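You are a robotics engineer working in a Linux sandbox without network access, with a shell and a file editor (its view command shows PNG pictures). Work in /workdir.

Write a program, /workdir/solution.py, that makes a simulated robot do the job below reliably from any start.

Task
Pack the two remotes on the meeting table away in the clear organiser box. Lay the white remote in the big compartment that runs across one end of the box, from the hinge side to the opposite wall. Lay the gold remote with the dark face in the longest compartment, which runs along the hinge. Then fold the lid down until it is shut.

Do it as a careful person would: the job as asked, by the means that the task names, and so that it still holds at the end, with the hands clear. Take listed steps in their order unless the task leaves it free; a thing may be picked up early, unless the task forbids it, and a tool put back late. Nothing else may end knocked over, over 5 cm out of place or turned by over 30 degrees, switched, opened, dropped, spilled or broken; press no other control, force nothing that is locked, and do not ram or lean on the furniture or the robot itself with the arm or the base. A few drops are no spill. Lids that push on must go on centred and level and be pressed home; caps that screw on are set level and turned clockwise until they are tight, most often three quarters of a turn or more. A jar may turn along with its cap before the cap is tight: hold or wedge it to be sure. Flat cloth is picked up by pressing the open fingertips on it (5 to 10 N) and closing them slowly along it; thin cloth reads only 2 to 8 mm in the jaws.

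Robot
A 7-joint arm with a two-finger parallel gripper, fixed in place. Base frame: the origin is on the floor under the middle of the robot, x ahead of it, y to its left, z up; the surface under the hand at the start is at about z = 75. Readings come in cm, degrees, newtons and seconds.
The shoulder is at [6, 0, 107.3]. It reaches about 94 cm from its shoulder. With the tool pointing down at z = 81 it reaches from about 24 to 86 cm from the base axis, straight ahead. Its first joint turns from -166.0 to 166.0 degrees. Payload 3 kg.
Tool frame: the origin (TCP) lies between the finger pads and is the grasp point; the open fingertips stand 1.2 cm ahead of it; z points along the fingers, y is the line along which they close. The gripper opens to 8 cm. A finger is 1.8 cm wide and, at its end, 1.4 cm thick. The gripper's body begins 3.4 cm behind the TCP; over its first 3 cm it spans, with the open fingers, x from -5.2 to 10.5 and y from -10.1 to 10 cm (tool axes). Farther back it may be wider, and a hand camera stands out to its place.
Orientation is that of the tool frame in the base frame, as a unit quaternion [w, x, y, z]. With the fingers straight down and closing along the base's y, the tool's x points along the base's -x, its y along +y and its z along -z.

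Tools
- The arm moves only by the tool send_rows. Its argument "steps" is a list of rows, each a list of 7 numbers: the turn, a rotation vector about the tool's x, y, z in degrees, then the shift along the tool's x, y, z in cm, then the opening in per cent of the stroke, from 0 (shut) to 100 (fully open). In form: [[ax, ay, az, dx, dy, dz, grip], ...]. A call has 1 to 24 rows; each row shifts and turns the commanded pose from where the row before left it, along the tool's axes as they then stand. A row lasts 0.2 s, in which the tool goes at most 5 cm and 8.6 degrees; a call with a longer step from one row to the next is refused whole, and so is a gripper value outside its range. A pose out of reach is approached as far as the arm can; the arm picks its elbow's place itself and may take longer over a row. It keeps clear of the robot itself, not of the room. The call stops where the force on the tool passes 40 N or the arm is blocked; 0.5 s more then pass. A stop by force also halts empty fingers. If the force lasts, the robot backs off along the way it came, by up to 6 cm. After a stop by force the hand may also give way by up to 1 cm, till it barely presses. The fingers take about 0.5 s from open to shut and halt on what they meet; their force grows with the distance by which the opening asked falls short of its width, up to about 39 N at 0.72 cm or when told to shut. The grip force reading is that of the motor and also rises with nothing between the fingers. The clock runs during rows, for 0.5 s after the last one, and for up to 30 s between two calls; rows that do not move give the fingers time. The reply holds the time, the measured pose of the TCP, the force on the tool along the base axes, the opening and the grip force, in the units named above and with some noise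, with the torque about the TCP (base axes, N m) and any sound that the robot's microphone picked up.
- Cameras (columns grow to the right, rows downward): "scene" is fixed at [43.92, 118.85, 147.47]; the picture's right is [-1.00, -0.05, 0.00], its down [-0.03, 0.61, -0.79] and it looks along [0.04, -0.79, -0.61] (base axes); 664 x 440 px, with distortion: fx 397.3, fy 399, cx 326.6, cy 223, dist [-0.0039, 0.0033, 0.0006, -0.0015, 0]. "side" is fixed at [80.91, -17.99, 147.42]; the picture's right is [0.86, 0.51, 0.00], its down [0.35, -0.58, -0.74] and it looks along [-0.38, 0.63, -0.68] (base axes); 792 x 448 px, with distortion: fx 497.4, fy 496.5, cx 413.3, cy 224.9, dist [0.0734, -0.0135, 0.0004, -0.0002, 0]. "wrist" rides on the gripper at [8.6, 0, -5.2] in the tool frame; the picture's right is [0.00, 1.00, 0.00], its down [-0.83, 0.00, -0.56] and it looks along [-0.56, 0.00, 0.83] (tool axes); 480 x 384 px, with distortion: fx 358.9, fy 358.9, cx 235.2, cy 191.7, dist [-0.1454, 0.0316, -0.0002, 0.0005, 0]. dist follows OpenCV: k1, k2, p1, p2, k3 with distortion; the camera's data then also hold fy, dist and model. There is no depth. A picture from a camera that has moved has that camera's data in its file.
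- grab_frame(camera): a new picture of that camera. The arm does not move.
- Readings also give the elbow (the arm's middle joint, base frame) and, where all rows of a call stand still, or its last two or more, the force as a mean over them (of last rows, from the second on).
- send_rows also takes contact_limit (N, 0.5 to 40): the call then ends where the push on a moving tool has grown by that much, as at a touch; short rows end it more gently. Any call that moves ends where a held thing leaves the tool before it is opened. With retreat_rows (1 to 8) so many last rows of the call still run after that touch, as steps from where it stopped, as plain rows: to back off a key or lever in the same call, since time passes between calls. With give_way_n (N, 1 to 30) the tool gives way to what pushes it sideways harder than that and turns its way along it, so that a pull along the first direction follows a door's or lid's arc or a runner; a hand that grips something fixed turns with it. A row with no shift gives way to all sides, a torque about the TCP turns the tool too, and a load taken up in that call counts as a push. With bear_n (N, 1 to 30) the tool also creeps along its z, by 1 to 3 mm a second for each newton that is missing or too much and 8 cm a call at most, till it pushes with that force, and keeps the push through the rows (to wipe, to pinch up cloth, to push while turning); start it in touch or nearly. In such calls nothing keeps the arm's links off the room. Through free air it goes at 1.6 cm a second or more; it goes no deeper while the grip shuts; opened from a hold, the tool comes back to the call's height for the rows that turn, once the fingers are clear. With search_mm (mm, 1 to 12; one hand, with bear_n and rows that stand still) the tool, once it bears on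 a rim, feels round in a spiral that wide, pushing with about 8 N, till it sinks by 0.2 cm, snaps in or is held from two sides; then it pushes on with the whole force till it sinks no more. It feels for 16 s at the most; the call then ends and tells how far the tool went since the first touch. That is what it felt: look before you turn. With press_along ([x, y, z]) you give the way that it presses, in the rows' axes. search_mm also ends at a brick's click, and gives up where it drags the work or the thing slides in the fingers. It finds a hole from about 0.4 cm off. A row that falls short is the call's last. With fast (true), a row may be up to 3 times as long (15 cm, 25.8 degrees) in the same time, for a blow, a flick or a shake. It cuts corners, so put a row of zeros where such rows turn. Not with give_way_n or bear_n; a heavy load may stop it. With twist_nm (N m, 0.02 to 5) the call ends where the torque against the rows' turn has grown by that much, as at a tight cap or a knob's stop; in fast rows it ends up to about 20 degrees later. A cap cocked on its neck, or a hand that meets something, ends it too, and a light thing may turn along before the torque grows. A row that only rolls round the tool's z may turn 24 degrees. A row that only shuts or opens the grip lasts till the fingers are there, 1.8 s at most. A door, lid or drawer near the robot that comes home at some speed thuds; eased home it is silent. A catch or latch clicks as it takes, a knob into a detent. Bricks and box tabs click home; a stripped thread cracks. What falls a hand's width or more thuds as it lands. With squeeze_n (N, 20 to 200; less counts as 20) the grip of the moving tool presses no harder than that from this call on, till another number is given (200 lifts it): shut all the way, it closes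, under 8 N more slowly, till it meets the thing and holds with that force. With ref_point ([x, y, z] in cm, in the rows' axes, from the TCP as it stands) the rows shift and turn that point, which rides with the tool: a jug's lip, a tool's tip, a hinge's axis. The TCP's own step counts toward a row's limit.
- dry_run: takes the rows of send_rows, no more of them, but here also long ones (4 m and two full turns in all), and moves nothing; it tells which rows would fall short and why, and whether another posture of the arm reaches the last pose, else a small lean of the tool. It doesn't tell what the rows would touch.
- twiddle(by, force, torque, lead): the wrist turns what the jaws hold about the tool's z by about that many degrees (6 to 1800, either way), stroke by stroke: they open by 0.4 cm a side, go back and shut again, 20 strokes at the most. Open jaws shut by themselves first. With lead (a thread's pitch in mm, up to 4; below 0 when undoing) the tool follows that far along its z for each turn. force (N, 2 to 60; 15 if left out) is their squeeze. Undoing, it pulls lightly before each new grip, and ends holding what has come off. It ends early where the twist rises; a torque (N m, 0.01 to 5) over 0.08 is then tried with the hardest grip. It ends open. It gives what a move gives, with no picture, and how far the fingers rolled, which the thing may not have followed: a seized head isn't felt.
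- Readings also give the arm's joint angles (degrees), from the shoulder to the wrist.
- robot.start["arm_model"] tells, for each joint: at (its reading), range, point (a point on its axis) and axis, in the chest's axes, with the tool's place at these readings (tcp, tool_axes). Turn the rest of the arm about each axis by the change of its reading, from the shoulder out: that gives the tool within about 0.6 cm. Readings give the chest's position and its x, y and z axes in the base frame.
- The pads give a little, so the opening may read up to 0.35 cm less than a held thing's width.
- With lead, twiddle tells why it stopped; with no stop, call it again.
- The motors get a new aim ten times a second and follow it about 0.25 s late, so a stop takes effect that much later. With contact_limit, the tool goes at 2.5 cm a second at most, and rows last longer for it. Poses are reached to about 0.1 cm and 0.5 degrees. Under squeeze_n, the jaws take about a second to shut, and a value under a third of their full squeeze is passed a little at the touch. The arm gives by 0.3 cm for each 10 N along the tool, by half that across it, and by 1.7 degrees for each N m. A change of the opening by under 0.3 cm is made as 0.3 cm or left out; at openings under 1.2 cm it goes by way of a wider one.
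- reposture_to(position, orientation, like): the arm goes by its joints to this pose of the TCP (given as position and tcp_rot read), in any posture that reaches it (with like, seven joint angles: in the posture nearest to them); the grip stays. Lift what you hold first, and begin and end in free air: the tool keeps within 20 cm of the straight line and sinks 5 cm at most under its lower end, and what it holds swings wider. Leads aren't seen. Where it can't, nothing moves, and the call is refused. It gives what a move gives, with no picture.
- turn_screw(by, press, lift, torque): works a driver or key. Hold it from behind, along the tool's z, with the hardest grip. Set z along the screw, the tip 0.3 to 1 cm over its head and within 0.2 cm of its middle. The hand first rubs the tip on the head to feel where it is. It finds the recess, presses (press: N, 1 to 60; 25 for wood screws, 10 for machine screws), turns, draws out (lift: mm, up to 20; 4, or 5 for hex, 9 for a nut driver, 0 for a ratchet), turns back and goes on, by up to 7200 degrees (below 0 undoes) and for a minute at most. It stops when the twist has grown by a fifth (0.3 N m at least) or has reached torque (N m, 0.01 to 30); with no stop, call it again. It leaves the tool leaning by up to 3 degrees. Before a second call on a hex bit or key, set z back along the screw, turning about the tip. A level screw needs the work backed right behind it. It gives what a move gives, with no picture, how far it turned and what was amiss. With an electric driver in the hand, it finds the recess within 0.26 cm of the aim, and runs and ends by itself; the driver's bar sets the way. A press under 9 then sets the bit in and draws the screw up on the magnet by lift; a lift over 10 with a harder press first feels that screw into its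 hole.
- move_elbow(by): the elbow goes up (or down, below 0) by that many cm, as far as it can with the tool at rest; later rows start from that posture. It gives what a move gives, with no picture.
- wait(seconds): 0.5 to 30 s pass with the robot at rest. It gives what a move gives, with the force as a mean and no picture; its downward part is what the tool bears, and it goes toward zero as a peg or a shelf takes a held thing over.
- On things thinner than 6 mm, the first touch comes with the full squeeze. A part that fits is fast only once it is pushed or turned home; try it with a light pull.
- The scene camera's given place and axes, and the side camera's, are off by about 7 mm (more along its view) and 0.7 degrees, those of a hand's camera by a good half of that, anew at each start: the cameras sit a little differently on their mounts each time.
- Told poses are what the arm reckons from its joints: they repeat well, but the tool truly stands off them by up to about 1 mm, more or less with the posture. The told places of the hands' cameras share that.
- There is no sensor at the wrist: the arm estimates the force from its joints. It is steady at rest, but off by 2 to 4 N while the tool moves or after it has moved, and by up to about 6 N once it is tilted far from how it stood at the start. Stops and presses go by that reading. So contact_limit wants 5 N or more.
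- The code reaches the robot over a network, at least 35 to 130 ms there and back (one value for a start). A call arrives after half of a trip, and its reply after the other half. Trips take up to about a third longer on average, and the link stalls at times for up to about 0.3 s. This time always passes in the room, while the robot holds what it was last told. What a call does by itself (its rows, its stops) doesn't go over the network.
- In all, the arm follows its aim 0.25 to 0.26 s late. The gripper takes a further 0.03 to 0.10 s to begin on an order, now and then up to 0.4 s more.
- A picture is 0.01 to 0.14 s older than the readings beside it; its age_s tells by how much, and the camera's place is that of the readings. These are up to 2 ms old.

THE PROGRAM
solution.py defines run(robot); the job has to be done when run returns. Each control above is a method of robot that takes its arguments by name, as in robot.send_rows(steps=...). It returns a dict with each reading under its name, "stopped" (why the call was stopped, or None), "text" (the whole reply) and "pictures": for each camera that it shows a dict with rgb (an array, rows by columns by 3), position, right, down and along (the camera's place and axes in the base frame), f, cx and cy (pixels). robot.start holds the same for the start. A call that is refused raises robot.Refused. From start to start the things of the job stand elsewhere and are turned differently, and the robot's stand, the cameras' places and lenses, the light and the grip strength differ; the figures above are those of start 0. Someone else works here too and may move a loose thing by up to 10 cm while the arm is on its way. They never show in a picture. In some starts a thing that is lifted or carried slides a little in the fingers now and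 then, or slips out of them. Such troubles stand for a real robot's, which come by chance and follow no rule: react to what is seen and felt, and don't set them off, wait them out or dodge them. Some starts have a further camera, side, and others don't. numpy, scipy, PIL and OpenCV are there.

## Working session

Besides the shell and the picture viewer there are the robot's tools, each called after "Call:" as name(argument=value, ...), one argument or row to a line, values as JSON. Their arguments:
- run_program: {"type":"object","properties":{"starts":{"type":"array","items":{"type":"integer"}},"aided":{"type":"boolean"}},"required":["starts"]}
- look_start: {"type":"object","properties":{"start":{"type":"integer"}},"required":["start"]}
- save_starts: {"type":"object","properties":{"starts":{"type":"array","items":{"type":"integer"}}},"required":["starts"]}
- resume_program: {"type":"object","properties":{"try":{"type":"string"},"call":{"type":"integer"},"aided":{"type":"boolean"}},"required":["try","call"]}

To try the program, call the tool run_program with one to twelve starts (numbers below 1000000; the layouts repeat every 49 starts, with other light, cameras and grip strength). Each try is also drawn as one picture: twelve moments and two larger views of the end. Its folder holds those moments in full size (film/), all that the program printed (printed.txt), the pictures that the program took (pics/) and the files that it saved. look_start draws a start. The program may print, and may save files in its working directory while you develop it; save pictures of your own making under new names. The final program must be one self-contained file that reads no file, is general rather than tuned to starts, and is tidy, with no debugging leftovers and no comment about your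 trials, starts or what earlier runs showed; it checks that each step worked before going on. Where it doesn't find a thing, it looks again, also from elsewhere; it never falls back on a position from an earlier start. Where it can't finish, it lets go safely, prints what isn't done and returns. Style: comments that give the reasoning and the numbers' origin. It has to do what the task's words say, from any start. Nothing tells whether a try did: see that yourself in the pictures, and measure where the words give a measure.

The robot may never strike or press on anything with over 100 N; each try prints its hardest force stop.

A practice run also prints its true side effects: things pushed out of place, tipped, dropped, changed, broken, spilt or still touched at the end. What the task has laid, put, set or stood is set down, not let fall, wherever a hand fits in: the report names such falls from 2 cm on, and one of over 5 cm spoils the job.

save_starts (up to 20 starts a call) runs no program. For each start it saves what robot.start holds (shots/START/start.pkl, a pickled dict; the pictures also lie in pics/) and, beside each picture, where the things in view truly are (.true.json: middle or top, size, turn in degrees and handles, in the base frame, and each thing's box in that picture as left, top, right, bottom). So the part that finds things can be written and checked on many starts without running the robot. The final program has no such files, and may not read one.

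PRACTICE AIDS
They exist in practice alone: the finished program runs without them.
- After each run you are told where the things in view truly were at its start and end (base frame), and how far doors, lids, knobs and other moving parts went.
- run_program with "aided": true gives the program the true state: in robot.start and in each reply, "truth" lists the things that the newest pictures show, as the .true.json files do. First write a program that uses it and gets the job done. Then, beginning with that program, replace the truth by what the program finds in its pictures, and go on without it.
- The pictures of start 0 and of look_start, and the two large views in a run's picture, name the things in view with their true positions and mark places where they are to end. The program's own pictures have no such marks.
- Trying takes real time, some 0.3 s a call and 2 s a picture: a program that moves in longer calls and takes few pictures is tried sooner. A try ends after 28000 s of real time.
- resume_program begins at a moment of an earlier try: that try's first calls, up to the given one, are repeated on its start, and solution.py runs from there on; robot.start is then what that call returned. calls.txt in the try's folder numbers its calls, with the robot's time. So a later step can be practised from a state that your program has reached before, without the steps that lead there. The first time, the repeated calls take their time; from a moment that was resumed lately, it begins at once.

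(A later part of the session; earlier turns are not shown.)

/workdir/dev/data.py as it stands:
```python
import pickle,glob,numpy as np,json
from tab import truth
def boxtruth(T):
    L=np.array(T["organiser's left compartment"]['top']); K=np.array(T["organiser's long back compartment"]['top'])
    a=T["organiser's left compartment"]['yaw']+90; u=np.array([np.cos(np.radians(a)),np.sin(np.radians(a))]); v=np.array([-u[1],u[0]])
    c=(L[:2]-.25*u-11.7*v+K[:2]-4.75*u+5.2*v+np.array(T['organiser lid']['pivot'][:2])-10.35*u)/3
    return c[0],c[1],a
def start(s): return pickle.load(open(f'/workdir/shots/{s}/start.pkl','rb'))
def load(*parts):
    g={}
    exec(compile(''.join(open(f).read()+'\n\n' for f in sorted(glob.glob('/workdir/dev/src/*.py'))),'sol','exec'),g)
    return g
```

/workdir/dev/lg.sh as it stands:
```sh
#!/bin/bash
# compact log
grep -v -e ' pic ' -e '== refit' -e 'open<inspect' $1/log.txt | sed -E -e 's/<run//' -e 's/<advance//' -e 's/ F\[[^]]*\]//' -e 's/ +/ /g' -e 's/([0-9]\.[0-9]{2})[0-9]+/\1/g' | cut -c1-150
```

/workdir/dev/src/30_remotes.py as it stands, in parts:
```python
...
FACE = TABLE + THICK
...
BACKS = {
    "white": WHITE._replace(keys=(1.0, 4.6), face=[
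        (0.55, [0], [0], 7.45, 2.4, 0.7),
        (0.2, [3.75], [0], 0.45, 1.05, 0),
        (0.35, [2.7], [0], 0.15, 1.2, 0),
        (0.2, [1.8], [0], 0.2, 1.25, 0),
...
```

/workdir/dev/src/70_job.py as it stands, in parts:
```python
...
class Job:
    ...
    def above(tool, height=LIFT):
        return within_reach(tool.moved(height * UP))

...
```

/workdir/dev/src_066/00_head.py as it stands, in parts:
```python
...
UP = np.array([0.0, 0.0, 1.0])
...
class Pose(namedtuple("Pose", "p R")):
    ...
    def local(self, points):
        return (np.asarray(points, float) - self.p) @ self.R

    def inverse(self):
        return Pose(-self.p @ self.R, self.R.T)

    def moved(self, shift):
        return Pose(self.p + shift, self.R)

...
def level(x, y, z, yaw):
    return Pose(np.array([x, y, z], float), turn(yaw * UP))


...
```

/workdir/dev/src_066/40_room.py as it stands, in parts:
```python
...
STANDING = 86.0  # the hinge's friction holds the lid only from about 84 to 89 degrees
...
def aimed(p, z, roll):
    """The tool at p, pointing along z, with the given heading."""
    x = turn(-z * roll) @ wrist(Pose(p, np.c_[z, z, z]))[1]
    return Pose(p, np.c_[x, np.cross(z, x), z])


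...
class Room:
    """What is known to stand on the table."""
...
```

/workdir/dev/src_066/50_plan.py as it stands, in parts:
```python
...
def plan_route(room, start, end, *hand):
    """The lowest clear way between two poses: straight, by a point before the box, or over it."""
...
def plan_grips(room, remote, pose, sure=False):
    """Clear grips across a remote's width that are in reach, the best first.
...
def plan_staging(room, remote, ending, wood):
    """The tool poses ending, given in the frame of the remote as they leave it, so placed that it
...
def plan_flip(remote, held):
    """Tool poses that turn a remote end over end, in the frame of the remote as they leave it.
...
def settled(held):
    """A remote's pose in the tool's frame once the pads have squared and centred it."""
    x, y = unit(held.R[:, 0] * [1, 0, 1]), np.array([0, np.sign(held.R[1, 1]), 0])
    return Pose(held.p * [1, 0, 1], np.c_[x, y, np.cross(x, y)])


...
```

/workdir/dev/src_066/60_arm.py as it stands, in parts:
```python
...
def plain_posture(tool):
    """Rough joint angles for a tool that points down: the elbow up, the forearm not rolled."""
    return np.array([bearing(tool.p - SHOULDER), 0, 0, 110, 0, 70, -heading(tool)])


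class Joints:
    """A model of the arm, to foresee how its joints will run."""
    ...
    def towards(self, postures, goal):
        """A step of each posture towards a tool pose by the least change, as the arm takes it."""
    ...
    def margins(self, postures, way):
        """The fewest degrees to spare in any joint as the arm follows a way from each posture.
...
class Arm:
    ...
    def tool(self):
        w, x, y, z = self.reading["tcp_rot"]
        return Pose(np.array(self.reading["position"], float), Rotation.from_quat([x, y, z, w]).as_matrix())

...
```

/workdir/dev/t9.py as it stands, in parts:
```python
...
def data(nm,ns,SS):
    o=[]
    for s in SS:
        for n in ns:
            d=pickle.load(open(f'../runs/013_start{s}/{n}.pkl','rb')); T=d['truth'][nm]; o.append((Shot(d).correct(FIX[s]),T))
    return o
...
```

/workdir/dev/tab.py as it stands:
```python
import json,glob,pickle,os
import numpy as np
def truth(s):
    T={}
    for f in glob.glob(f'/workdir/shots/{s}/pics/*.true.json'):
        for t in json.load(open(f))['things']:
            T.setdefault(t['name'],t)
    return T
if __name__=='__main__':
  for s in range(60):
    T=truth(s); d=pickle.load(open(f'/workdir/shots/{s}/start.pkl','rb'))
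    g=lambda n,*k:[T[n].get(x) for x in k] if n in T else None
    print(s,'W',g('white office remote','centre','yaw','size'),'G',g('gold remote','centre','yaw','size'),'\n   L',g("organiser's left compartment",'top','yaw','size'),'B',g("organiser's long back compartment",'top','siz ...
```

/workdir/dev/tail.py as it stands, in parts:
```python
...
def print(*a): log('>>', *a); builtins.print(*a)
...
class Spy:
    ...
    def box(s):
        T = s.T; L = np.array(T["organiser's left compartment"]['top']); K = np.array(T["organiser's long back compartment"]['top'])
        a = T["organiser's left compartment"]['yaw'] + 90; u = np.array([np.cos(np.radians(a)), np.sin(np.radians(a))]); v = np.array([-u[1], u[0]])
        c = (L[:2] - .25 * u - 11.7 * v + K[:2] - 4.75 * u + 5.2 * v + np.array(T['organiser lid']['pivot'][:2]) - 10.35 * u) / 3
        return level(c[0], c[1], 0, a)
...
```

```bash
cd /workdir/dev; export OMP_NUM_THREADS=1 OPENBLAS_NUM_THREADS=1; ./lg.sh ../runs/068_start213 | grep -E 'dry|examine free|stage (True|False)|inspect n' | sed -n 3,16p | cut -c1-150; cat > t71.py <<'P'
import data,numpy as np,time,pickle
g=data.load(); g['log']=lambda *a:None; globals().update(g)
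np.set_printoptions(precision=2,suppress=True,linewidth=200)
J=Joints(data.start(0)); box=level(58.45,36,0,0)
class W:
    def doubt(s,p): return float((box.local(p)[...,0]<-27).mean())
back=BACKS['white']
for u,v,yaw in ((-1.27,26.62,0),(-1.27,26.62,180),(-14.9,15.15,-88),(-14.9,15.15,92),(-5.9,26.8,0),(-5.9,26.8,180)):
    room=Room(box,STANDING); pose=box@level(u,v,FACE,yaw); room.remotes={'white':pose,'gold':box@level(-22.2,-17.6,FACE,94)}
    G=[x for x in plan_grips(room,back,pose) if x.bite>1.1 and x.along==-1 and x.lean>=20 and not x.blind]; G.sort(key=lambda x:-x.lean); out=[]
    home=aimed(np.array([45,30,107.]),-UP,0); q=plain_posture(home)[None].astype(float)
    for _ in range(20): q=J.towards(q,home)
    for grip in G[:12:3]:
        held=settled(grip.tool.inverse()@pose); ending=plan_flip(back,held); ms=[]
        way=plan_route(room,home,grip.tool.moved(-9*grip.tool.R[:,2]),grip.opening)
        if not way: out.append((grip.lean,'noway')); continue
        way+=[grip.tool]; m0=J.margins(q,[home]+way)[0]
        for tools in itertools.islice(plan_staging(room,back,ending,W()),16):
            carry=plan_route(room,Job.above(grip.tool),Job.above(tools[0],4),back.width,back,held)
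            ms.append(round(J.margins(q,[home]+way+carry+tools)[0]) if carry else None)
        out.append((int(grip.lean),round(m0),ms))
    print((u,v,yaw),len(G),out,flush=True)
P
timeout 550 python3 t71.py
```

```text
#59 t120.5 reposture<untwist<inspect n9 p[50.08, 53.52, 114.96] w0.0 q[26, 24, 36, 81, -30, 75, -99] 
#60 t122.6 reposture_to reposture<reposture<untwist<inspect n0 p[34.57, 34.71, 115.0] w0.0 q[52, -20, -1, 128, 0, 72, -44] 
#62 t125.4 go<go<inspect n10 p[47.66, 29.33, 107.02] w0.0 q[39, -6, -4, 126, 0, 60, 0] 
 examine free white 0.89 (array([-1.27, 26.62, 76.99]), array([0.02, 0.01, 1. ])) BACK
 stage False 10.0 1.0 [-15. 21.35 76.78] [ 0. -0.17 -0.98] 33.39
#91 t212.7 go<go<inspect n10 p[47.68, 29.11, 107.02] w6.14 q[40, -7, -5, 126, 0, 60, 0] 
 examine free white 0.95 (array([-14.9 , 15.15, 76.73]), array([0.01, 0.02, 1. ])) BACK
 stage False 0.0 1.0 [-12.25 27. 76.4 ] [ 0. 0. -1.] 36.74
#115 t287.9 go<go<inspect n10 p[47.61, 29.1, 107.01] w0.0 q[46, -7, -11, 126, -2, 60, 1] 
 examine free white 0.94 (array([-15.19, 16.1 , 76.72]), array([0.01, 0.02, 1. ])) BACK
 stage False 0.0 1.0 [-12.25 27. 76.4 ] [ 0. 0. -1.] 37.24
#144 t374.6 go<go<inspect n22 p[47.39, 35.38, 102.45] w6.08 q[48, 2, -8, 123, 1, 55, -23] 
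#145 t376.2 go<go<inspect n5 p[47.65, 29.06, 106.97] w6.08 q[44, -7, -9, 126, -1, 60, 1] 
 examine free white 0.90 (array([-5.89, 26.78, 77. ]), array([ 0.02, -0. , 1. ])) BACK
(-1.27, 26.62, 0) 19 [(35, 38, [-8, -47, -10, -1, -3, -13, -83, -45, -6, -37, -25, -26, 2, -15, -48, -8]), (35, 38, [-8, -68, -10, -1, -3, -13, -84, -45, -6, -37, -25, -26, 2, -15, -49, -8]), (35, 39, [-7, -68, -10, -1, -2, -12, -18, -47, -5, -36, -25, -25, 3, -14, -77, -8]), (28, 37, [-14, -68, -16, -6, -8, -18, -80, -51, -11, -42, -38, -35, -2, -19, -79, -13])]
(-1.27, 26.62, 180) 0 []
(-14.9, 15.15, -88) 21 [(np.float64(35.0), 'noway'), (np.float64(28.0), 'noway'), (np.float64(28.0), 'noway'), (28, 14, [-15, -52, -17, -8, -10, -19, -52, -51, -12, -42, -39, -35, -5, -20, -49, -14])]
(-14.9, 15.15, 92) 0 []
(-5.9, 26.8, 0) 27 [(35, 41, [-9, -44, -11, -1, -4, -13, -45, -43, -7, -25, -25, -25, 1, -15, -41, -9]), (35, 42, [-9, -43, -11, -1, -4, -13, -46, -41, -7, -25, -25, -25, 1, -15, -41, -9]), (35, 41, [-8, -46, -11, 0, -3, -13, -81, -44, -6, -22, -23, -23, 2, -15, -45, -9]), (28, 42, [-14, -51, -17, -6, -9, -18, -83, -48, -11, -42, -38, -35, -3, -20, -51, -13])]
(-5.9, 26.8, 180) 0 []
```

```bash
cd /workdir/dev && ls; cat build.sh; wc src/*
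```

```text
a.txt
b.txt
base.py
boxes.pkl
build.sh
data.py
dl.sh
e1.py
e2.py
e3.py
e4.py
e5.py
e6.py
e7.py
e8.py
e9.py
ed.py
fix.pkl
g1.npy
good_062.py
good_066.py
kin.py
lay.py
lg.sh
m1.png
m2.png
m3.png
mont.py
opt1.py
opt2.py
ov1.py
p238.pkl
pk.py
pr
say.txt
sm.py
src
src_054
src_062
src_066
syn.pkl
syn.py
t1.py
t10.py
t11.py
t12.py
t13.py
t14.py
t15.py
t16.py
t17.py
t18.py
t19.py
t2.py
t20.py
t21.py
t22.py
t23.py
t24.py
t25.py
t26.py
t27.py
t28.py
t29.py
t3.py
t30.py
t31.py
t32.py
t33.py
t4.py
t40.py
t41.py
t42.py
t43.py
t44.py
t45.py
t46.py
t47.py
t48.py
t49.py
t5.py
t50.py
t51.py
t6.py
t60.py
t61.py
t62.py
t63.py
t64.py
t65.py
t66.py
t67.py
t68.py
t69.py
t7.py
t70.py
t71.py
t8.py
t9.py
tab.py
tail.py
unused.py
util.py
vis.py
w0.npy
x1.py
x2.py
x3.py
x4.py
x5.py
x50.py
x51.py
x52.py
x53.py
x54.py
x6.py
x60.py
x61.py
x62.py
x7.py
x8.py
#!/bin/bash
cd /workdir/dev; python3 - "$@" <<'P'
import glob,sys,re
s='\n\n'.join(open(f).read().rstrip('\n')+'\n' for f in sorted(glob.glob('src/*.py')))
if sys.argv[1:]!=['final']: s+=open('tail.py').read()+''.join(open(f).read() for f in sys.argv[1:])
else: s=re.sub(r'(?m)^ *log\(.*\n','',s)
compile(s,'s','exec'); open('../solution.py','w').write(s); print(s.count('\n'),'lines')
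P
   97   336  2736 src/00_head.py
  107   564  4364 src/10_shots.py
  109   696  5079 src/20_box.py
  194  1402  9906 src/30_remotes.py
  189  1226  8480 src/40_room.py
  298  2556 16996 src/50_plan.py
  142   741  6684 src/60_arm.py
  631  3581 31438 src/70_job.py
 1767 11102 85683 total
```

```bash
cd /workdir/dev && cat src/70_job.py
```

```text
# ---------------------------------------------------------------- the job

ASTRAY = 4.0  # how far off a fixed camera's mounting errors can make it see a thing on the table


class Job:
    def __init__(self, robot):
        self.arm = Arm(robot)
        self.fixed = [name for name in robot.start["pictures"] if name != "wrist"]
        self.fix = np.zeros(6)  # the hand camera's true seat on its mount
        self.offsets = {}  # how far each fixed camera sees things from where they are
        self.doubted = None  # the box's pose when a fixed camera last showed it elsewhere
        self.views = []  # the pictures since the last move of a thing
        self.room = None
        self.load = None  # the remote in the fingers and its pose in the tool's frame
        self.taken_at = None  # the tool's pose when it gripped the load
        self.gripped = None  # a picture of the load at that time, and its pose then
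        self.exit = []  # the way out of the tight place that the hand is in
        self.packed = []
        self.shut = False
        self.swings = self.flips = self.topples = 0

    # ------------------------------------------------------------ moving and looking

    def route(self, start, end, opening, load=None):
        return plan_route(self.room, start, end, opening, *(load or ()))

    def clear_way(self, end):
        way = self.route(self.arm.tool, end, self.arm.opening, self.load)
        return way if way and self.arm.can(way) else None

    def go(self, end):
        """Take the hand, and what it holds, to a pose by a clear way."""
        way = self.clear_way(end)
        if way is None:  # the arm may have worked itself up against its joints' ends
            self.untwist()
            way = self.clear_way(end)
        if way is None:
            raise Mishap("there is no clear way for the hand")
        # The last leg into a tight place is crept, as a brush at speed would send the lid over.
        tight = self.room.clearance(stack([end]), self.arm.opening, *(self.load or ()))[0] < ROOMY
        self.arm.move(way[:-1] if tight else way, 3.0 if self.load else 4.0)
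        if tight:
            self.arm.move([end], 1.0)

    def overhead(self, end):
        """A move round the robot and above everything on the table, for when the box's place is not known."""
        start = self.above(self.arm.tool, max(HIGH - self.arm.tool.p[2], 0))
        swing = bearing(end.p - SHOULDER) - bearing(start.p - SHOULDER)
        turns = np.linspace(0, swing, int(abs(swing) / 50) + 1, endpoint=False)
        self.arm.move([level(*SHOULDER, yaw) @ start.moved(-SHOULDER) for yaw in turns] + [end], 4.0)

    @staticmethod
    def above(tool, height=LIFT):
        return within_reach(tool.moved(height * UP))

    def over(self, tool):
        """Above a pose in the box, on a line parallel to the lid, which leans over it."""
        return tool.moved(self.room.box.R @ [-0.5, 0, LIFT])

    def back_off(self):
        way, self.exit = self.exit, []
        self.arm.move(way, 1.5)

    def reposture(self, end, like):
        """Rise into free air, and go by the joints to a pose there.

        The wrist bends only 33 degrees backwards.  Where it has come to work on that side,
        the hand can rise only if it leans outwards, in line with the forearm.
        """
        tool = self.arm.tool
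        outward = unit((tool.p - SHOULDER) * [1, 1, 0])
        shifts = grid([0, -15], [0, -20, 20], [max(ALOFT - tool.p[2], 0)]) @ self.room.box.R.T
        pointings = (tool.R[:, 2], unit(outward - UP), unit(2 * outward - UP), -UP)
        tops = (within_reach(aimed(tool.p + shift, z, heading(tool) + roll))
                for roll, shift, z in itertools.product((0, -60, 60), shifts, pointings))
        way = next(filter(None, map(self.clear_way, tops)), None)
        if way is None:
            raise Mishap("the hand cannot get up into free air")
        self.arm.move(way, 4.0)
        self.arm.reposture(end, like)

    def untwist(self):
        """Undo the arm's drift from its plain posture, which costs reach and is not allowed for in plans."""
        place = (SHOULDER + 45 * unit((self.arm.tool.p - SHOULDER) * [1, 1, 0])) * [1, 1, 0] + ALOFT * UP
        self.reposture(aimed(place, -UP, 45), plain_posture(aimed(place, -UP, 45)))

    def look(self):
        self.views.append(self.arm.shot("wrist").correct(self.fix))
        return self.views[-1]

    def fixed_shots(self):
        shots = [self.arm.shot(name) for name in self.fixed]
        for name, shot in zip(self.fixed, shots):
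            shot.eye = shot.eye.moved(-self.offsets.get(name, np.zeros(3)))
        self.views += shots
        return shots

    @staticmethod
    def view(target, roll, back=8):
        """A pose above the lid's height whose camera has the target well in view."""
        tool = aimed(np.array([*target[:2], HIGH]), -UP, roll)
        return within_reach(tool.moved(back * tool.R[:, 0]))

    def box_view(self, box, swing=0):
        """The camera stays before the lid, which would hide the box."""
        toward = wrap(bearing(SHOULDER - box.p) - box.yaw - 180)
        return self.view(box([-1, 0, 0]), np.clip(toward + swing, -88, 88) - toward, 12)

    # ------------------------------------------------------------ the box

    def survey(self):
        """Find the box roughly, then exactly from three sides, which calibrates the hand camera."""
        self.arm.open(8)
        fixed = {name: self.arm.shot(name) for name in self.fixed}
        guesses = [pose for _, pose in sorted(sum(map(spot_box, fixed.values()), []), key=lambda guess: -guess[0])]
        sweep = [level(0, 0, 0, yaw) @ level(62, 0, 0, 0) for yaw in (0, 30, 60, 90, -30, -60, -90)]
        for guess in guesses[:3] + sweep:
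            if not 35 < np.linalg.norm((guess.p - SHOULDER)[:2]) < 90:
                continue
            self.overhead(self.box_view(guess))
            shots = [self.look()]
            box, _, met = fit_box(shots, spot_box(shots[0], guess)[0][1], self.fix, calibrate=True)
            if met < 0.45:
                continue
            for swing in (-80, 80):
                self.overhead(self.box_view(box, swing))
                shots.append(self.look())
            box, fix, met = fit_box(shots, box, self.fix, calibrate=True)
            if met > 0.5:
                self.room = self.room or Room(box, STANDING)
                self.room.box, self.fix = box, fix
                for name, shot in fixed.items():
                    close = [pose.p - box.p for _, pose in spot_box(shot, box) if pose.apart(box)[0] < ASTRAY]
                    self.offsets[name] = close[0] if close else np.zeros(3)
                return
        raise GiveUp("the box was not found")

    def refit_box(self, shot):
        """Follow the light box, which any touch may have shifted."""
        for guess in (lambda: self.room.box, lambda: spot_box(shot, self.room.box)[0][1]):
            box, _, met = fit_box([shot], guess(), self.fix)
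            log('   met', met, box.p, box.yaw)
            if met > 0.4:
                self.room.box = box
                return True
        return False

    def check_box(self):
        """Make sure that no fixed camera shows the box elsewhere, for when the hand camera cannot see it."""
        if self.doubted and self.doubted.apart(self.room.box)[0] < 1:
            return  # the hand camera has since proved the fixed ones wrong
        for shot in self.fixed_shots():
            area, score, _ = scan_box(shot, self.room.box)
            # A wall's foot shows up to 2.5 from its rim, and may pass for it.  A hidden box scores under 0.7.
            here = score[np.linalg.norm(area - self.room.box.p, axis=-1) < 2.5].max()
            log('   boxcheck', score.max(), here)
            if score.max() > 0.8 and here < 0.85 * score.max():
                self.doubted = self.room.box
                raise Mishap("the box has been moved")

    def inspect(self):
        """See where the box stands now, whether its lid is down, and what lies in its place."""
        self.views = []
        if self.arm.twisted:
            self.untwist()
        self.go(self.box_view(self.room.box))
        self.arm.open(8)
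        shot = self.look()
        if not self.refit_box(shot):
            self.survey()
            self.overhead(self.box_view(self.room.box))
            shot = self.look()
        # The label rises 0.3 for each degree that the lid stays open.
        label = self.room.box @ LABEL_SHUT
        likeness, seen = max((fit_remote([shot], LABEL, label.moved(rise * UP), [0, 2]) for rise in range(4)),
                             key=lambda fit: fit[0])
        log('   label', likeness, label.local(seen.p))
        self.room.lid = FOLDED if likeness > 0.55 else FALLEN if lid_has_fallen(shot, self.room.box) else STANDING
        log('   lid seen', self.room.lid)
        self.shut = self.room.lid == FOLDED and seen.p[2] - label.p[2] < 0.5
        if self.room.lid != FOLDED:
            self.packed = [remote for remote in (WHITE, GOLD) if self.in_place(remote, shot)]

    def in_place(self, remote, shot):
        """Whether a remote shows lying on the floor of its compartment."""
        xs, ys = self.room.box(BAYS[remote.name][0])[:2, None] + np.arange(-20, 20, 0.2)
        likeness, pose = spot_remote(shot, remote, sheet(xs, ys, FLOOR + THICK), 3)[0]
        log('   in place', remote.name, likeness, self.room.box.local(pose.p))
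        if likeness > 0.62:
            self.room.remotes[remote.name] = pose
        return likeness > 0.62 and self.inside(remote, pose)

    def inside(self, remote, pose):
        """Whether a remote rests on its compartment's floor, low enough for the lid to shut over it."""
        middle, half, _ = BAYS[remote.name]
        corners = self.room.box.local(pose(remote_points(remote)))
        return (outside(corners - middle, half, 0).max() < 0.6
                and corners[:, 2].min() > FLOOR - 1 and corners[:, 2].max() < RIM - 0.2)

    # ------------------------------------------------------------ finding a remote

    def sightings(self, remote, shots):
        """Where the fixed cameras suggest that a remote lies, the likeliest first."""
        xs, ys = self.room.box.p[:2, None] + np.arange(-65, 65, 0.25)
        found = [fit for shot in shots for fit in spot_remote(shot, remote, sheet(xs, ys, FACE), 4)
                 if 15 < np.linalg.norm((fit[1].p - SHOULDER)[:2]) < 105]
        poses = [pose for _, pose in sorted(found, key=lambda fit: -fit[0])]
        return [pose for i, pose in enumerate(poses) if all(pose.apart(other)[0] > 6 for other in poses[:i])]

    def looks_at(self, place):
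        """Pictures of a place, from one side after the other."""
        for roll in (0, 75, -75, 150):
            way = self.clear_way(self.view(place, roll))
            if way:
                self.arm.move(way, 4.0)
                yield self.look()

    def examine(self, remote, near, again=True):
        """If the remote lies near there, the side of it that shows and its pose.

        One view will do for a remote that lies flat and face up; a fallen one takes two.
        """
        xs, ys = near[:2, None] + np.arange(-26, 26, 0.2)
        shots = []
        for shot in itertools.islice(self.looks_at(near), 2):
            shots.append(shot)
            if len(shots) == 1:
                likeness, pose = spot_remote(shot, remote, sheet(xs, ys, FACE), 3)[0]
                log('   examine', remote.name, likeness, self.room.box.local(pose.p))
                if likeness > 0.75 and self.on_table(remote, pose):
                    return remote, pose
        fits = self.fallen(shots, remote, [level(*near[:2], z, 0) for z in (FACE, FACE + 3, RIM + THICK + 0.5)])
        by_box = outside(self.room.box.local(near) - BOX_MIDDLE, BOX_HALF, 2) < 8
        if by_box and all(fit[0] < 0.8 for fit in fits):  # one end on the rim tilts it by 20 to 40 degrees
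            slopes = [level(*near[:2], RIM, yaw) @ Pose(np.zeros(3), turn([0, 27, 0])) for yaw in range(0, 360, 45)]
            fits += self.fallen(shots, remote, slopes)
        if not fits:
            return None
        _, side, pose = max(fits, key=lambda fit: fit[0])
        log('   examine free', remote.name, _, (self.room.box.local(pose.p), pose.R[2]), 'BACK' * (side is not remote))
        if np.linalg.norm((pose.p - near)[:2]) > 12 and again:  # it may have shown in one view only
            return self.examine(remote, pose.p, again=False)
        if self.on_table(remote, pose):
            pose = fit_remote(shots, side, level(*pose.p[:2], FACE, pose.yaw), FLAT)[1]
        return side, pose

    def fallen(self, shots, remote, planes):
        """The fits of a fallen remote, less backs on a packed one, whose keys may pass for the sticker."""
        others = [self.room.remotes[other.name] for other in self.packed]
        return [(likeness, side, pose) for likeness, side, pose in fit_fallen(shots, remote, planes)
                if side is remote or all(pose.apart(other)[0] > 8 for other in others)]

    def on_table(self, remote, pose):
        body = self.room.box.local(pose(remote_points(remote)))
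        return body[:, 2].max() < FACE + 1.5 and outside(body - BOX_MIDDLE, BOX_HALF, 2).min() > -0.7

    def find(self, remote):
        """Look where the remote was last, where the fixed cameras suggest, then all round the box."""
        shots = self.fixed_shots()
        guesses = {other.name: self.sightings(other, shots) for other in (WHITE, GOLD) if other not in self.packed}
        places = [pose.p for pose in guesses[remote.name][:3]]
        if remote.name in self.room.remotes:
            places.insert(0, self.room.remotes[remote.name].p)
        self.room.remotes.update({name: poses[0] for name, poses in guesses.items() if poses})
        places += list(self.room.box(grid([-20, 0, 20], [10, 35, -15], [0])))
        for i, place in enumerate(places):
            if all(np.linalg.norm((place - other)[:2]) > 6 for other in places[:i]):
                found = self.examine(remote, place)
                if found:
                    self.room.remotes[remote.name] = found[1]
                    return found
        return self.find_standing(remote)

    def find_standing(self, remote):
        """Look for a remote that stands on a long edge in its compartment.  This comes last,
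        as lamps mirrored in an empty compartment may pass for it."""
        middle, _, direction = BAYS[remote.name]
        bay = self.room.box @ level(*middle, direction)
        shots = list(itertools.islice(self.looks_at(bay.p), 3))
        fits = [fit for fit in fit_standing(shots, remote, bay) if self.inside(remote, fit[2])]
        if not fits:
            raise GiveUp(f"the {remote.name} remote was not found")
        _, side, self.room.remotes[remote.name] = max(fits, key=lambda fit: fit[0])
        return side, self.room.remotes[remote.name]

    # ------------------------------------------------------------ handling a remote
< truncated lines 288-312 >
..._remote([self.look()], remote, pose, FLAT)
        shift, twist = seen.apart(pose)
        log('   close look', likeness, shift, twist)
        if likeness < 0.42 or shift > 0.9 or twist > 3:
            raise Mishap(f"the {remote.name} remote is no longer where it was")
        tool = seen @ pose.inverse() @ tool
        self.exit = [self.above(tool)]
        return seen, tool

    def take(self, remote, pose, grip):
        arm = self.arm
        pose, tool = self.approach(remote, pose, grip.tool, grip.opening)
        arm.move([self.above(tool, 3)], 1.5)
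        if arm.feel(tool) > 0.35:
            raise Mishap("the fingers met something on their way down")
        arm.open(0)
        if abs(arm.opening - remote.width + 0.1) > 0.35:
            arm.open(grip.opening)
            raise Mishap(f"the fingers did not close squarely on the {remote.name} remote")
        shot = self.look()
        self.taken_at = arm.tool_at(shot)
        held = settled(self.taken_at.inverse() @ pose)
        self.load, self.gripped = (remote, held), (shot, self.taken_at @ held)
        log('   grip', grip.along, grip.bite, grip.opening, held.p, 'blind' if grip.blind else '')
        self.back_off()

    def slid(self):
        """Compare the load with its picture at the grip; True if it has slid in the fingers."""
        remote, held = self.load
        shot = self.look()
        tool = self.arm.tool_at(shot)
        for droop in (0, 10, -10, 22, -22):  # about the line between the pads
            guess = tool @ Pose(np.zeros(3), turn([0, droop, 0])) @ held
            likeness, pose = fit_remote([shot], remote, guess, GRIPPED, (0.3, 0.1, 0.04), self.gripped)
            seen = tool.inverse() @ pose
            log('   in hand', likeness, held.local(seen.p), turn_between(held.R, seen.R))
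            if likeness > 0.65:
                break
        else:
            raise Mishap(f"the {remote.name} remote has slid out of sight")
        if np.all(np.less(seen.apart(held), (0.15, 1.5))):  # the fit's own scatter stays under half of this
            return False
        self.load = remote, seen
        return True

    def let_go(self, opening):
        remote, held = self.load
        self.room.remotes[remote.name] = self.arm.tool @ held
        self.arm.open(opening, rows=3)
        self.load = None
        self.back_off()

    def set_down(self, tool, *then):
        """Lower the load on to the table, and go on from there through the poses then."""
        arm = self.arm
        self.go(self.above(tool, 4))
        self.exit = [self.above(tool)]
        arm.feel(tool)
        if then:
            early = max(arm.tool.p[2] - tool.p[2], 0)
            arm.move([pose.moved(early * UP) for pose in then], 0.8)
            self.exit = [self.above(arm.tool)]
        self.let_go(self.load[0].width + 1.2)

    def laying_from(self, start, before, remote, held):
        """A laying that the arm can reach from start, after the poses before; a half turn of the
        hand is worth 0.4 of height."""
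        layings = plan_layings(self.room, remote, held)
        for _, laying in sorted(layings, key=lambda entry: entry[0] + 0.4 * start.apart(entry[1])[1] / 180):
            carry = self.route(start, self.over(laying), remote.width, (remote, held))
            if carry and self.arm.can(before + carry + [laying]):
                log('   laying height', _)
                return laying
        return None

    def pack(self, remote, pose, grips):
        """Take a remote straight into its compartment; False if no grip allows that."""
        least = 0.75 if remote is WHITE else 1  # held nearer its middle, it could not be laid as low
        # A hand that leans over the remote has its camera too close to it to see it slide.
        for grip in [grip for grip in grips if abs(grip.along) >= least and grip.lean > -15 and not grip.blind][:12]:
            way, held = self.way_to(remote, pose, grip.tool, grip.opening), settled(grip.tool.inverse() @ pose)
            laying = way and self.laying_from(self.above(grip.tool), way, remote, held)
            if laying:
                break
        else:
            return False
        self.take(remote, pose, grip)
        self.check_box()
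        arrived = False
        for _ in range(6):
            if self.slid():
                laying = self.laying_from(self.arm.tool, [], *self.load)
                if laying is None:
                    raise Mishap(f"the {remote.name} remote slid too far in the fingers")
            elif arrived:
                break
            self.go(self.over(laying))
            arrived = True
        self.exit = [self.over(laying)]
        if self.arm.feel(laying) > 0.8 or fall(self.arm.tool @ self.load[1]) > 4.5:
            raise Mishap("the hand met something above the compartment")
        self.let_go(remote.width + RELEASE)
        return True

    def stage(self, remote, pose, grips, flip=False):
        """Carry a remote to where it can be gripped well; False if it cannot be taken."""
        wood = Wood(self.views, self.room.box)
        for grip in grips[:12]:
            way, held = self.way_to(remote, pose, grip.tool, grip.opening), settled(grip.tool.inverse() @ pose)
            ending = plan_flip(remote, held) if flip else [held.inverse()]
            for tools in itertools.islice(plan_staging(self.room, remote, ending, wood), 16 if way else 0):
                carry = self.route(self.above(grip.tool), self.above(tools[0], 4), remote.width, (remote, held))
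                if (carry and (not flip or self.arm.margin(way + carry + tools) > 8)
                        and self.arm.can(way + carry + tools[::3])):
                    log('   stage', flip, grip.lean, grip.along, self.room.box.local(tools[-1].p), tools[0].R[:, 2], self.arm.margin(way + carry + tools))
                    self.take(remote, pose, grip)
                    self.set_down(*tools)
                    return True
        return False

    def flip(self, back, pose, grips):
        """Turn a remote face up.  The more the hand leans back to take it, the less it must lean
        after.  It is taken by its battery cover's end, as trailing might slide the cover open."""
        self.flips += 1
        grips = [grip for grip in grips if grip.along == -1 and grip.lean >= 20 and not grip.blind]
        return self.stage(back, pose, sorted(grips, key=lambda grip: -grip.lean), flip=True)

    def slide(self, remote, pose):
        """Drag a remote by the fingertips to where it can be gripped well; False if there is no way."""
        arm = self.arm
        plans = plan_slide(self.room, remote, pose, Wood(self.views, self.room.box))
        for press, shift in itertools.islice(plans, 16):
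            way = self.way_to(remote, pose, press, 0)
            if way and arm.can(way + [press.moved(shift)]):
                break
        else:
            return False
        log('   slide', pose.local(press.p), press.R[2], self.room.box.R.T @ shift)
        pose, press = self.approach(remote, pose, press, 0)
        arm.open(0)
        arm.move([self.above(press, 1.5)], 1.5)
        if not 0.45 < arm.feel(press.moved(-1.3 * UP), 0.3) < 1.9:
            raise Mishap(f"the fingertips did not come down on the {remote.name} remote")
        arm.drag(shift)
        self.room.remotes[remote.name], self.exit = pose.moved(shift), [self.above(arm.tool)]
        self.back_off()
        return True

    def topple(self, remote, pose):
        """Tip over a remote that stands on a long edge in its compartment; False if there is no way."""
        arm = self.arm
        self.topples += 1
        for press, stroke in itertools.islice(plan_topple(self.room, remote, pose), 8 if self.topples <= 3 else 0):
            start = press.moved(-2 * press.R[:, 2])
            way = self.route(arm.tool, start, 0)
            if way and arm.can(way + [press, press.moved(stroke)]):
                break
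        else:
            print(f"Not done: the {remote.name} remote seems to stand on edge in its compartment")
            return False
        log('   topple', self.room.box.local(press.p), press.R[:, 2], stroke)
        arm.open(0)
        self.go(start)
        self.exit = [start]
        arm.feel(press.moved(0.4 * UP))
        if not 0.1 < arm.feel(press.moved(-0.8 * UP), 0.3) < 1.1:
            raise Mishap(f"the fingertips did not come down on the {remote.name} remote")
        press = arm.tool.moved(-0.25 * UP)  # after a touch the hand barely presses; this makes it about 8 N
        arm.move([press, press, press.moved(stroke)], 0.4)
        self.exit = [self.over(arm.tool)]
        self.back_off()
        return True

    def advance(self, remote):
        """Take the next step that brings a remote nearer to its compartment; False if it lies there."""
        if remote in self.packed:
            return False
        side, pose = self.find(remote)
        if self.inside(remote, pose):
            if abs(pose.R[2, 1]) > 0.95 and self.topple(remote, pose):
                return True
            self.packed.append(remote)
            return False
        room, flat = self.room, self.on_table(remote, pose)
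        grips = plan_grips(room, side, pose)
        deep = [grip for grip in grips if grip.bite > 1.1]
        if side is not remote and self.flips < 4 and (self.flip(side, pose, deep) or self.stage(side, pose, grips)):
            return True
        if room.lid == FOLDED and flat and plan_grips(room.with_lid(STANDING), side, pose, sure=True):
            self.swing_lid(down=False)
        elif not ((self.stage if room.lid == FOLDED else self.pack)(side, pose, deep)
                  or (flat and side is remote and self.slide(remote, pose))  # a press on its back would work its keys
                  or self.stage(side, pose, grips)):
            if room.lid == FOLDED or not flat:
                raise Mishap(f"the hand cannot get at the {remote.name} remote")
            self.inspect()
            self.fold_lid()  # it bars the arm's way
        return True

    # ------------------------------------------------------------ the lid

    def begin_swing(self, swings, opening):
        """Go to the start of a way at the lid, and return that way.  Of the clear ones among swings,
        given as (rank, way), it is the highest in rank that leaves the joints 10 degrees to spare."""
        self.swings += 1
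        if self.swings > 7:
            raise GiveUp("the lid does not follow the hand")
        options = []
        for rank, swing in swings:
            top = self.above(swing[0], ALOFT - swing[0].p[2])
            hand = stack(swing)(np.r_[HOUSING, finger_points(opening)])
            if overreach(stack(swing)).max() < -1 and self.room.remote_gap(hand).min() > 0.6:
                way = self.route(top, swing[0], opening)
                if way:
                    margin, posture = self.arm.joints.best_start([top] + way + swing[1:])
                    options.append(((min(margin, 10), rank, margin), top, posture, way, swing))
        if not options:
            raise GiveUp("the lid is out of reach")
        _, top, posture, way, swing = max(options, key=lambda option: option[0])
        log('   hold', _[1], _[2], posture, swing[0].R[2])
        self.reposture(top, posture)
        self.check_box()
        if not self.arm.can(way + swing[1::2] + swing[-1:]):
            raise Mishap("the arm cannot follow the lid")
        self.arm.open(opening)
        self.arm.move(way)
        return swing

    def swing_lid(self, down):
        """Carry the lid on one finger between standing and shut."""
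        arm = self.arm
        swing = self.begin_swing([(hold.lean, plan_swing(self.room.box, hold, down)) for hold in HOLDS], FORK_GAP)
        if down:
            arm.move(swing[1:3], 1.5)
            arm.move(swing[3:-5], 0.8)
            arm.move(swing[-5:], 0.3)
        else:
            arm.move(swing[1:6], 0.3)
            arm.move(swing[6:-3], 0.8)
            arm.move(swing[-3:-1], 0.25)
            arm.move(swing[-1:], 1.0)
        self.room.lid = FOLDED if down else STANDING

    def raise_lid(self):
        """Bring the lid back from where it has fallen; slowly at the top, or it would swing on."""
        arm = self.arm
        swing = self.begin_swing([(-skew, plan_raise(self.room.box, side, skew))
                                  for side in (-1, 1) for skew in (12, 18, 24)], FORK_GAP)
        self.exit = swing[1::-1]
        if max(arm.feel(pose) for pose in swing[1:3]) > 0.5:
            raise Mishap("the fingers met something on their way under the lid")
        self.exit = []
        arm.move(swing[3:-4], 0.6)
        arm.move(swing[-4:-2], 0.15)
        arm.move(swing[-2:], 1.0)
        self.room.lid = STANDING

    def fold_lid(self):
        """Take the lid's next step towards shut."""
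        if self.room.lid == FALLEN:
            self.raise_lid()
        else:
            self.swing_lid(down=True)

    # ------------------------------------------------------------ the whole

    def recover(self):
        """After a mishap: lift the hand clear, and put back what it still holds."""
        if self.load:
            self.arm.open(0)
            if self.arm.opening < 1:
                remote, held = self.load
                self.room.remotes[remote.name], self.load = self.arm.tool @ held, None
        self.back_off()
        if self.load:
            self.set_down(self.taken_at)

    def abandon(self):
        """Leave the hand empty and clear: put its load back, or failing that straight down."""
        try:
            self.recover()
        except (Mishap, self.arm.robot.Refused):
            if self.load:
                self.exit = [self.arm.tool]
                self.arm.feel(self.arm.tool.moved((TABLE - self.arm.tool.p[2]) * UP))
                self.let_go(self.load[0].width + RELEASE)

    def undone(self):
        return [f"the {remote.name} remote is not in its compartment"
                for remote in (WHITE, GOLD) if remote not in self.packed] + ["the lid is not shut"] * (not self.shut)

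    def run(self):
        self.survey()
        mishaps = 0
        for _ in range(45):
            try:
                self.recover()
                self.inspect()
                if self.advance(WHITE) or self.advance(GOLD):
                    continue
                if self.shut:
                    return
                self.fold_lid()
            except (Mishap, self.arm.robot.Refused) as mishap:
                print("Mishap:", mishap)
                mishaps += 1
                if mishaps > 20:
                    break
        raise GiveUp("too many steps went wrong")


def run(robot):
    job = Job(robot)
    try:
        job.run()
    except (GiveUp, Mishap, robot.Refused) as why:
        print("Giving up:", why)
        with contextlib.suppress(Mishap, robot.Refused):
            job.abandon()
        print("Not done:", "; ".join(job.undone()))
```

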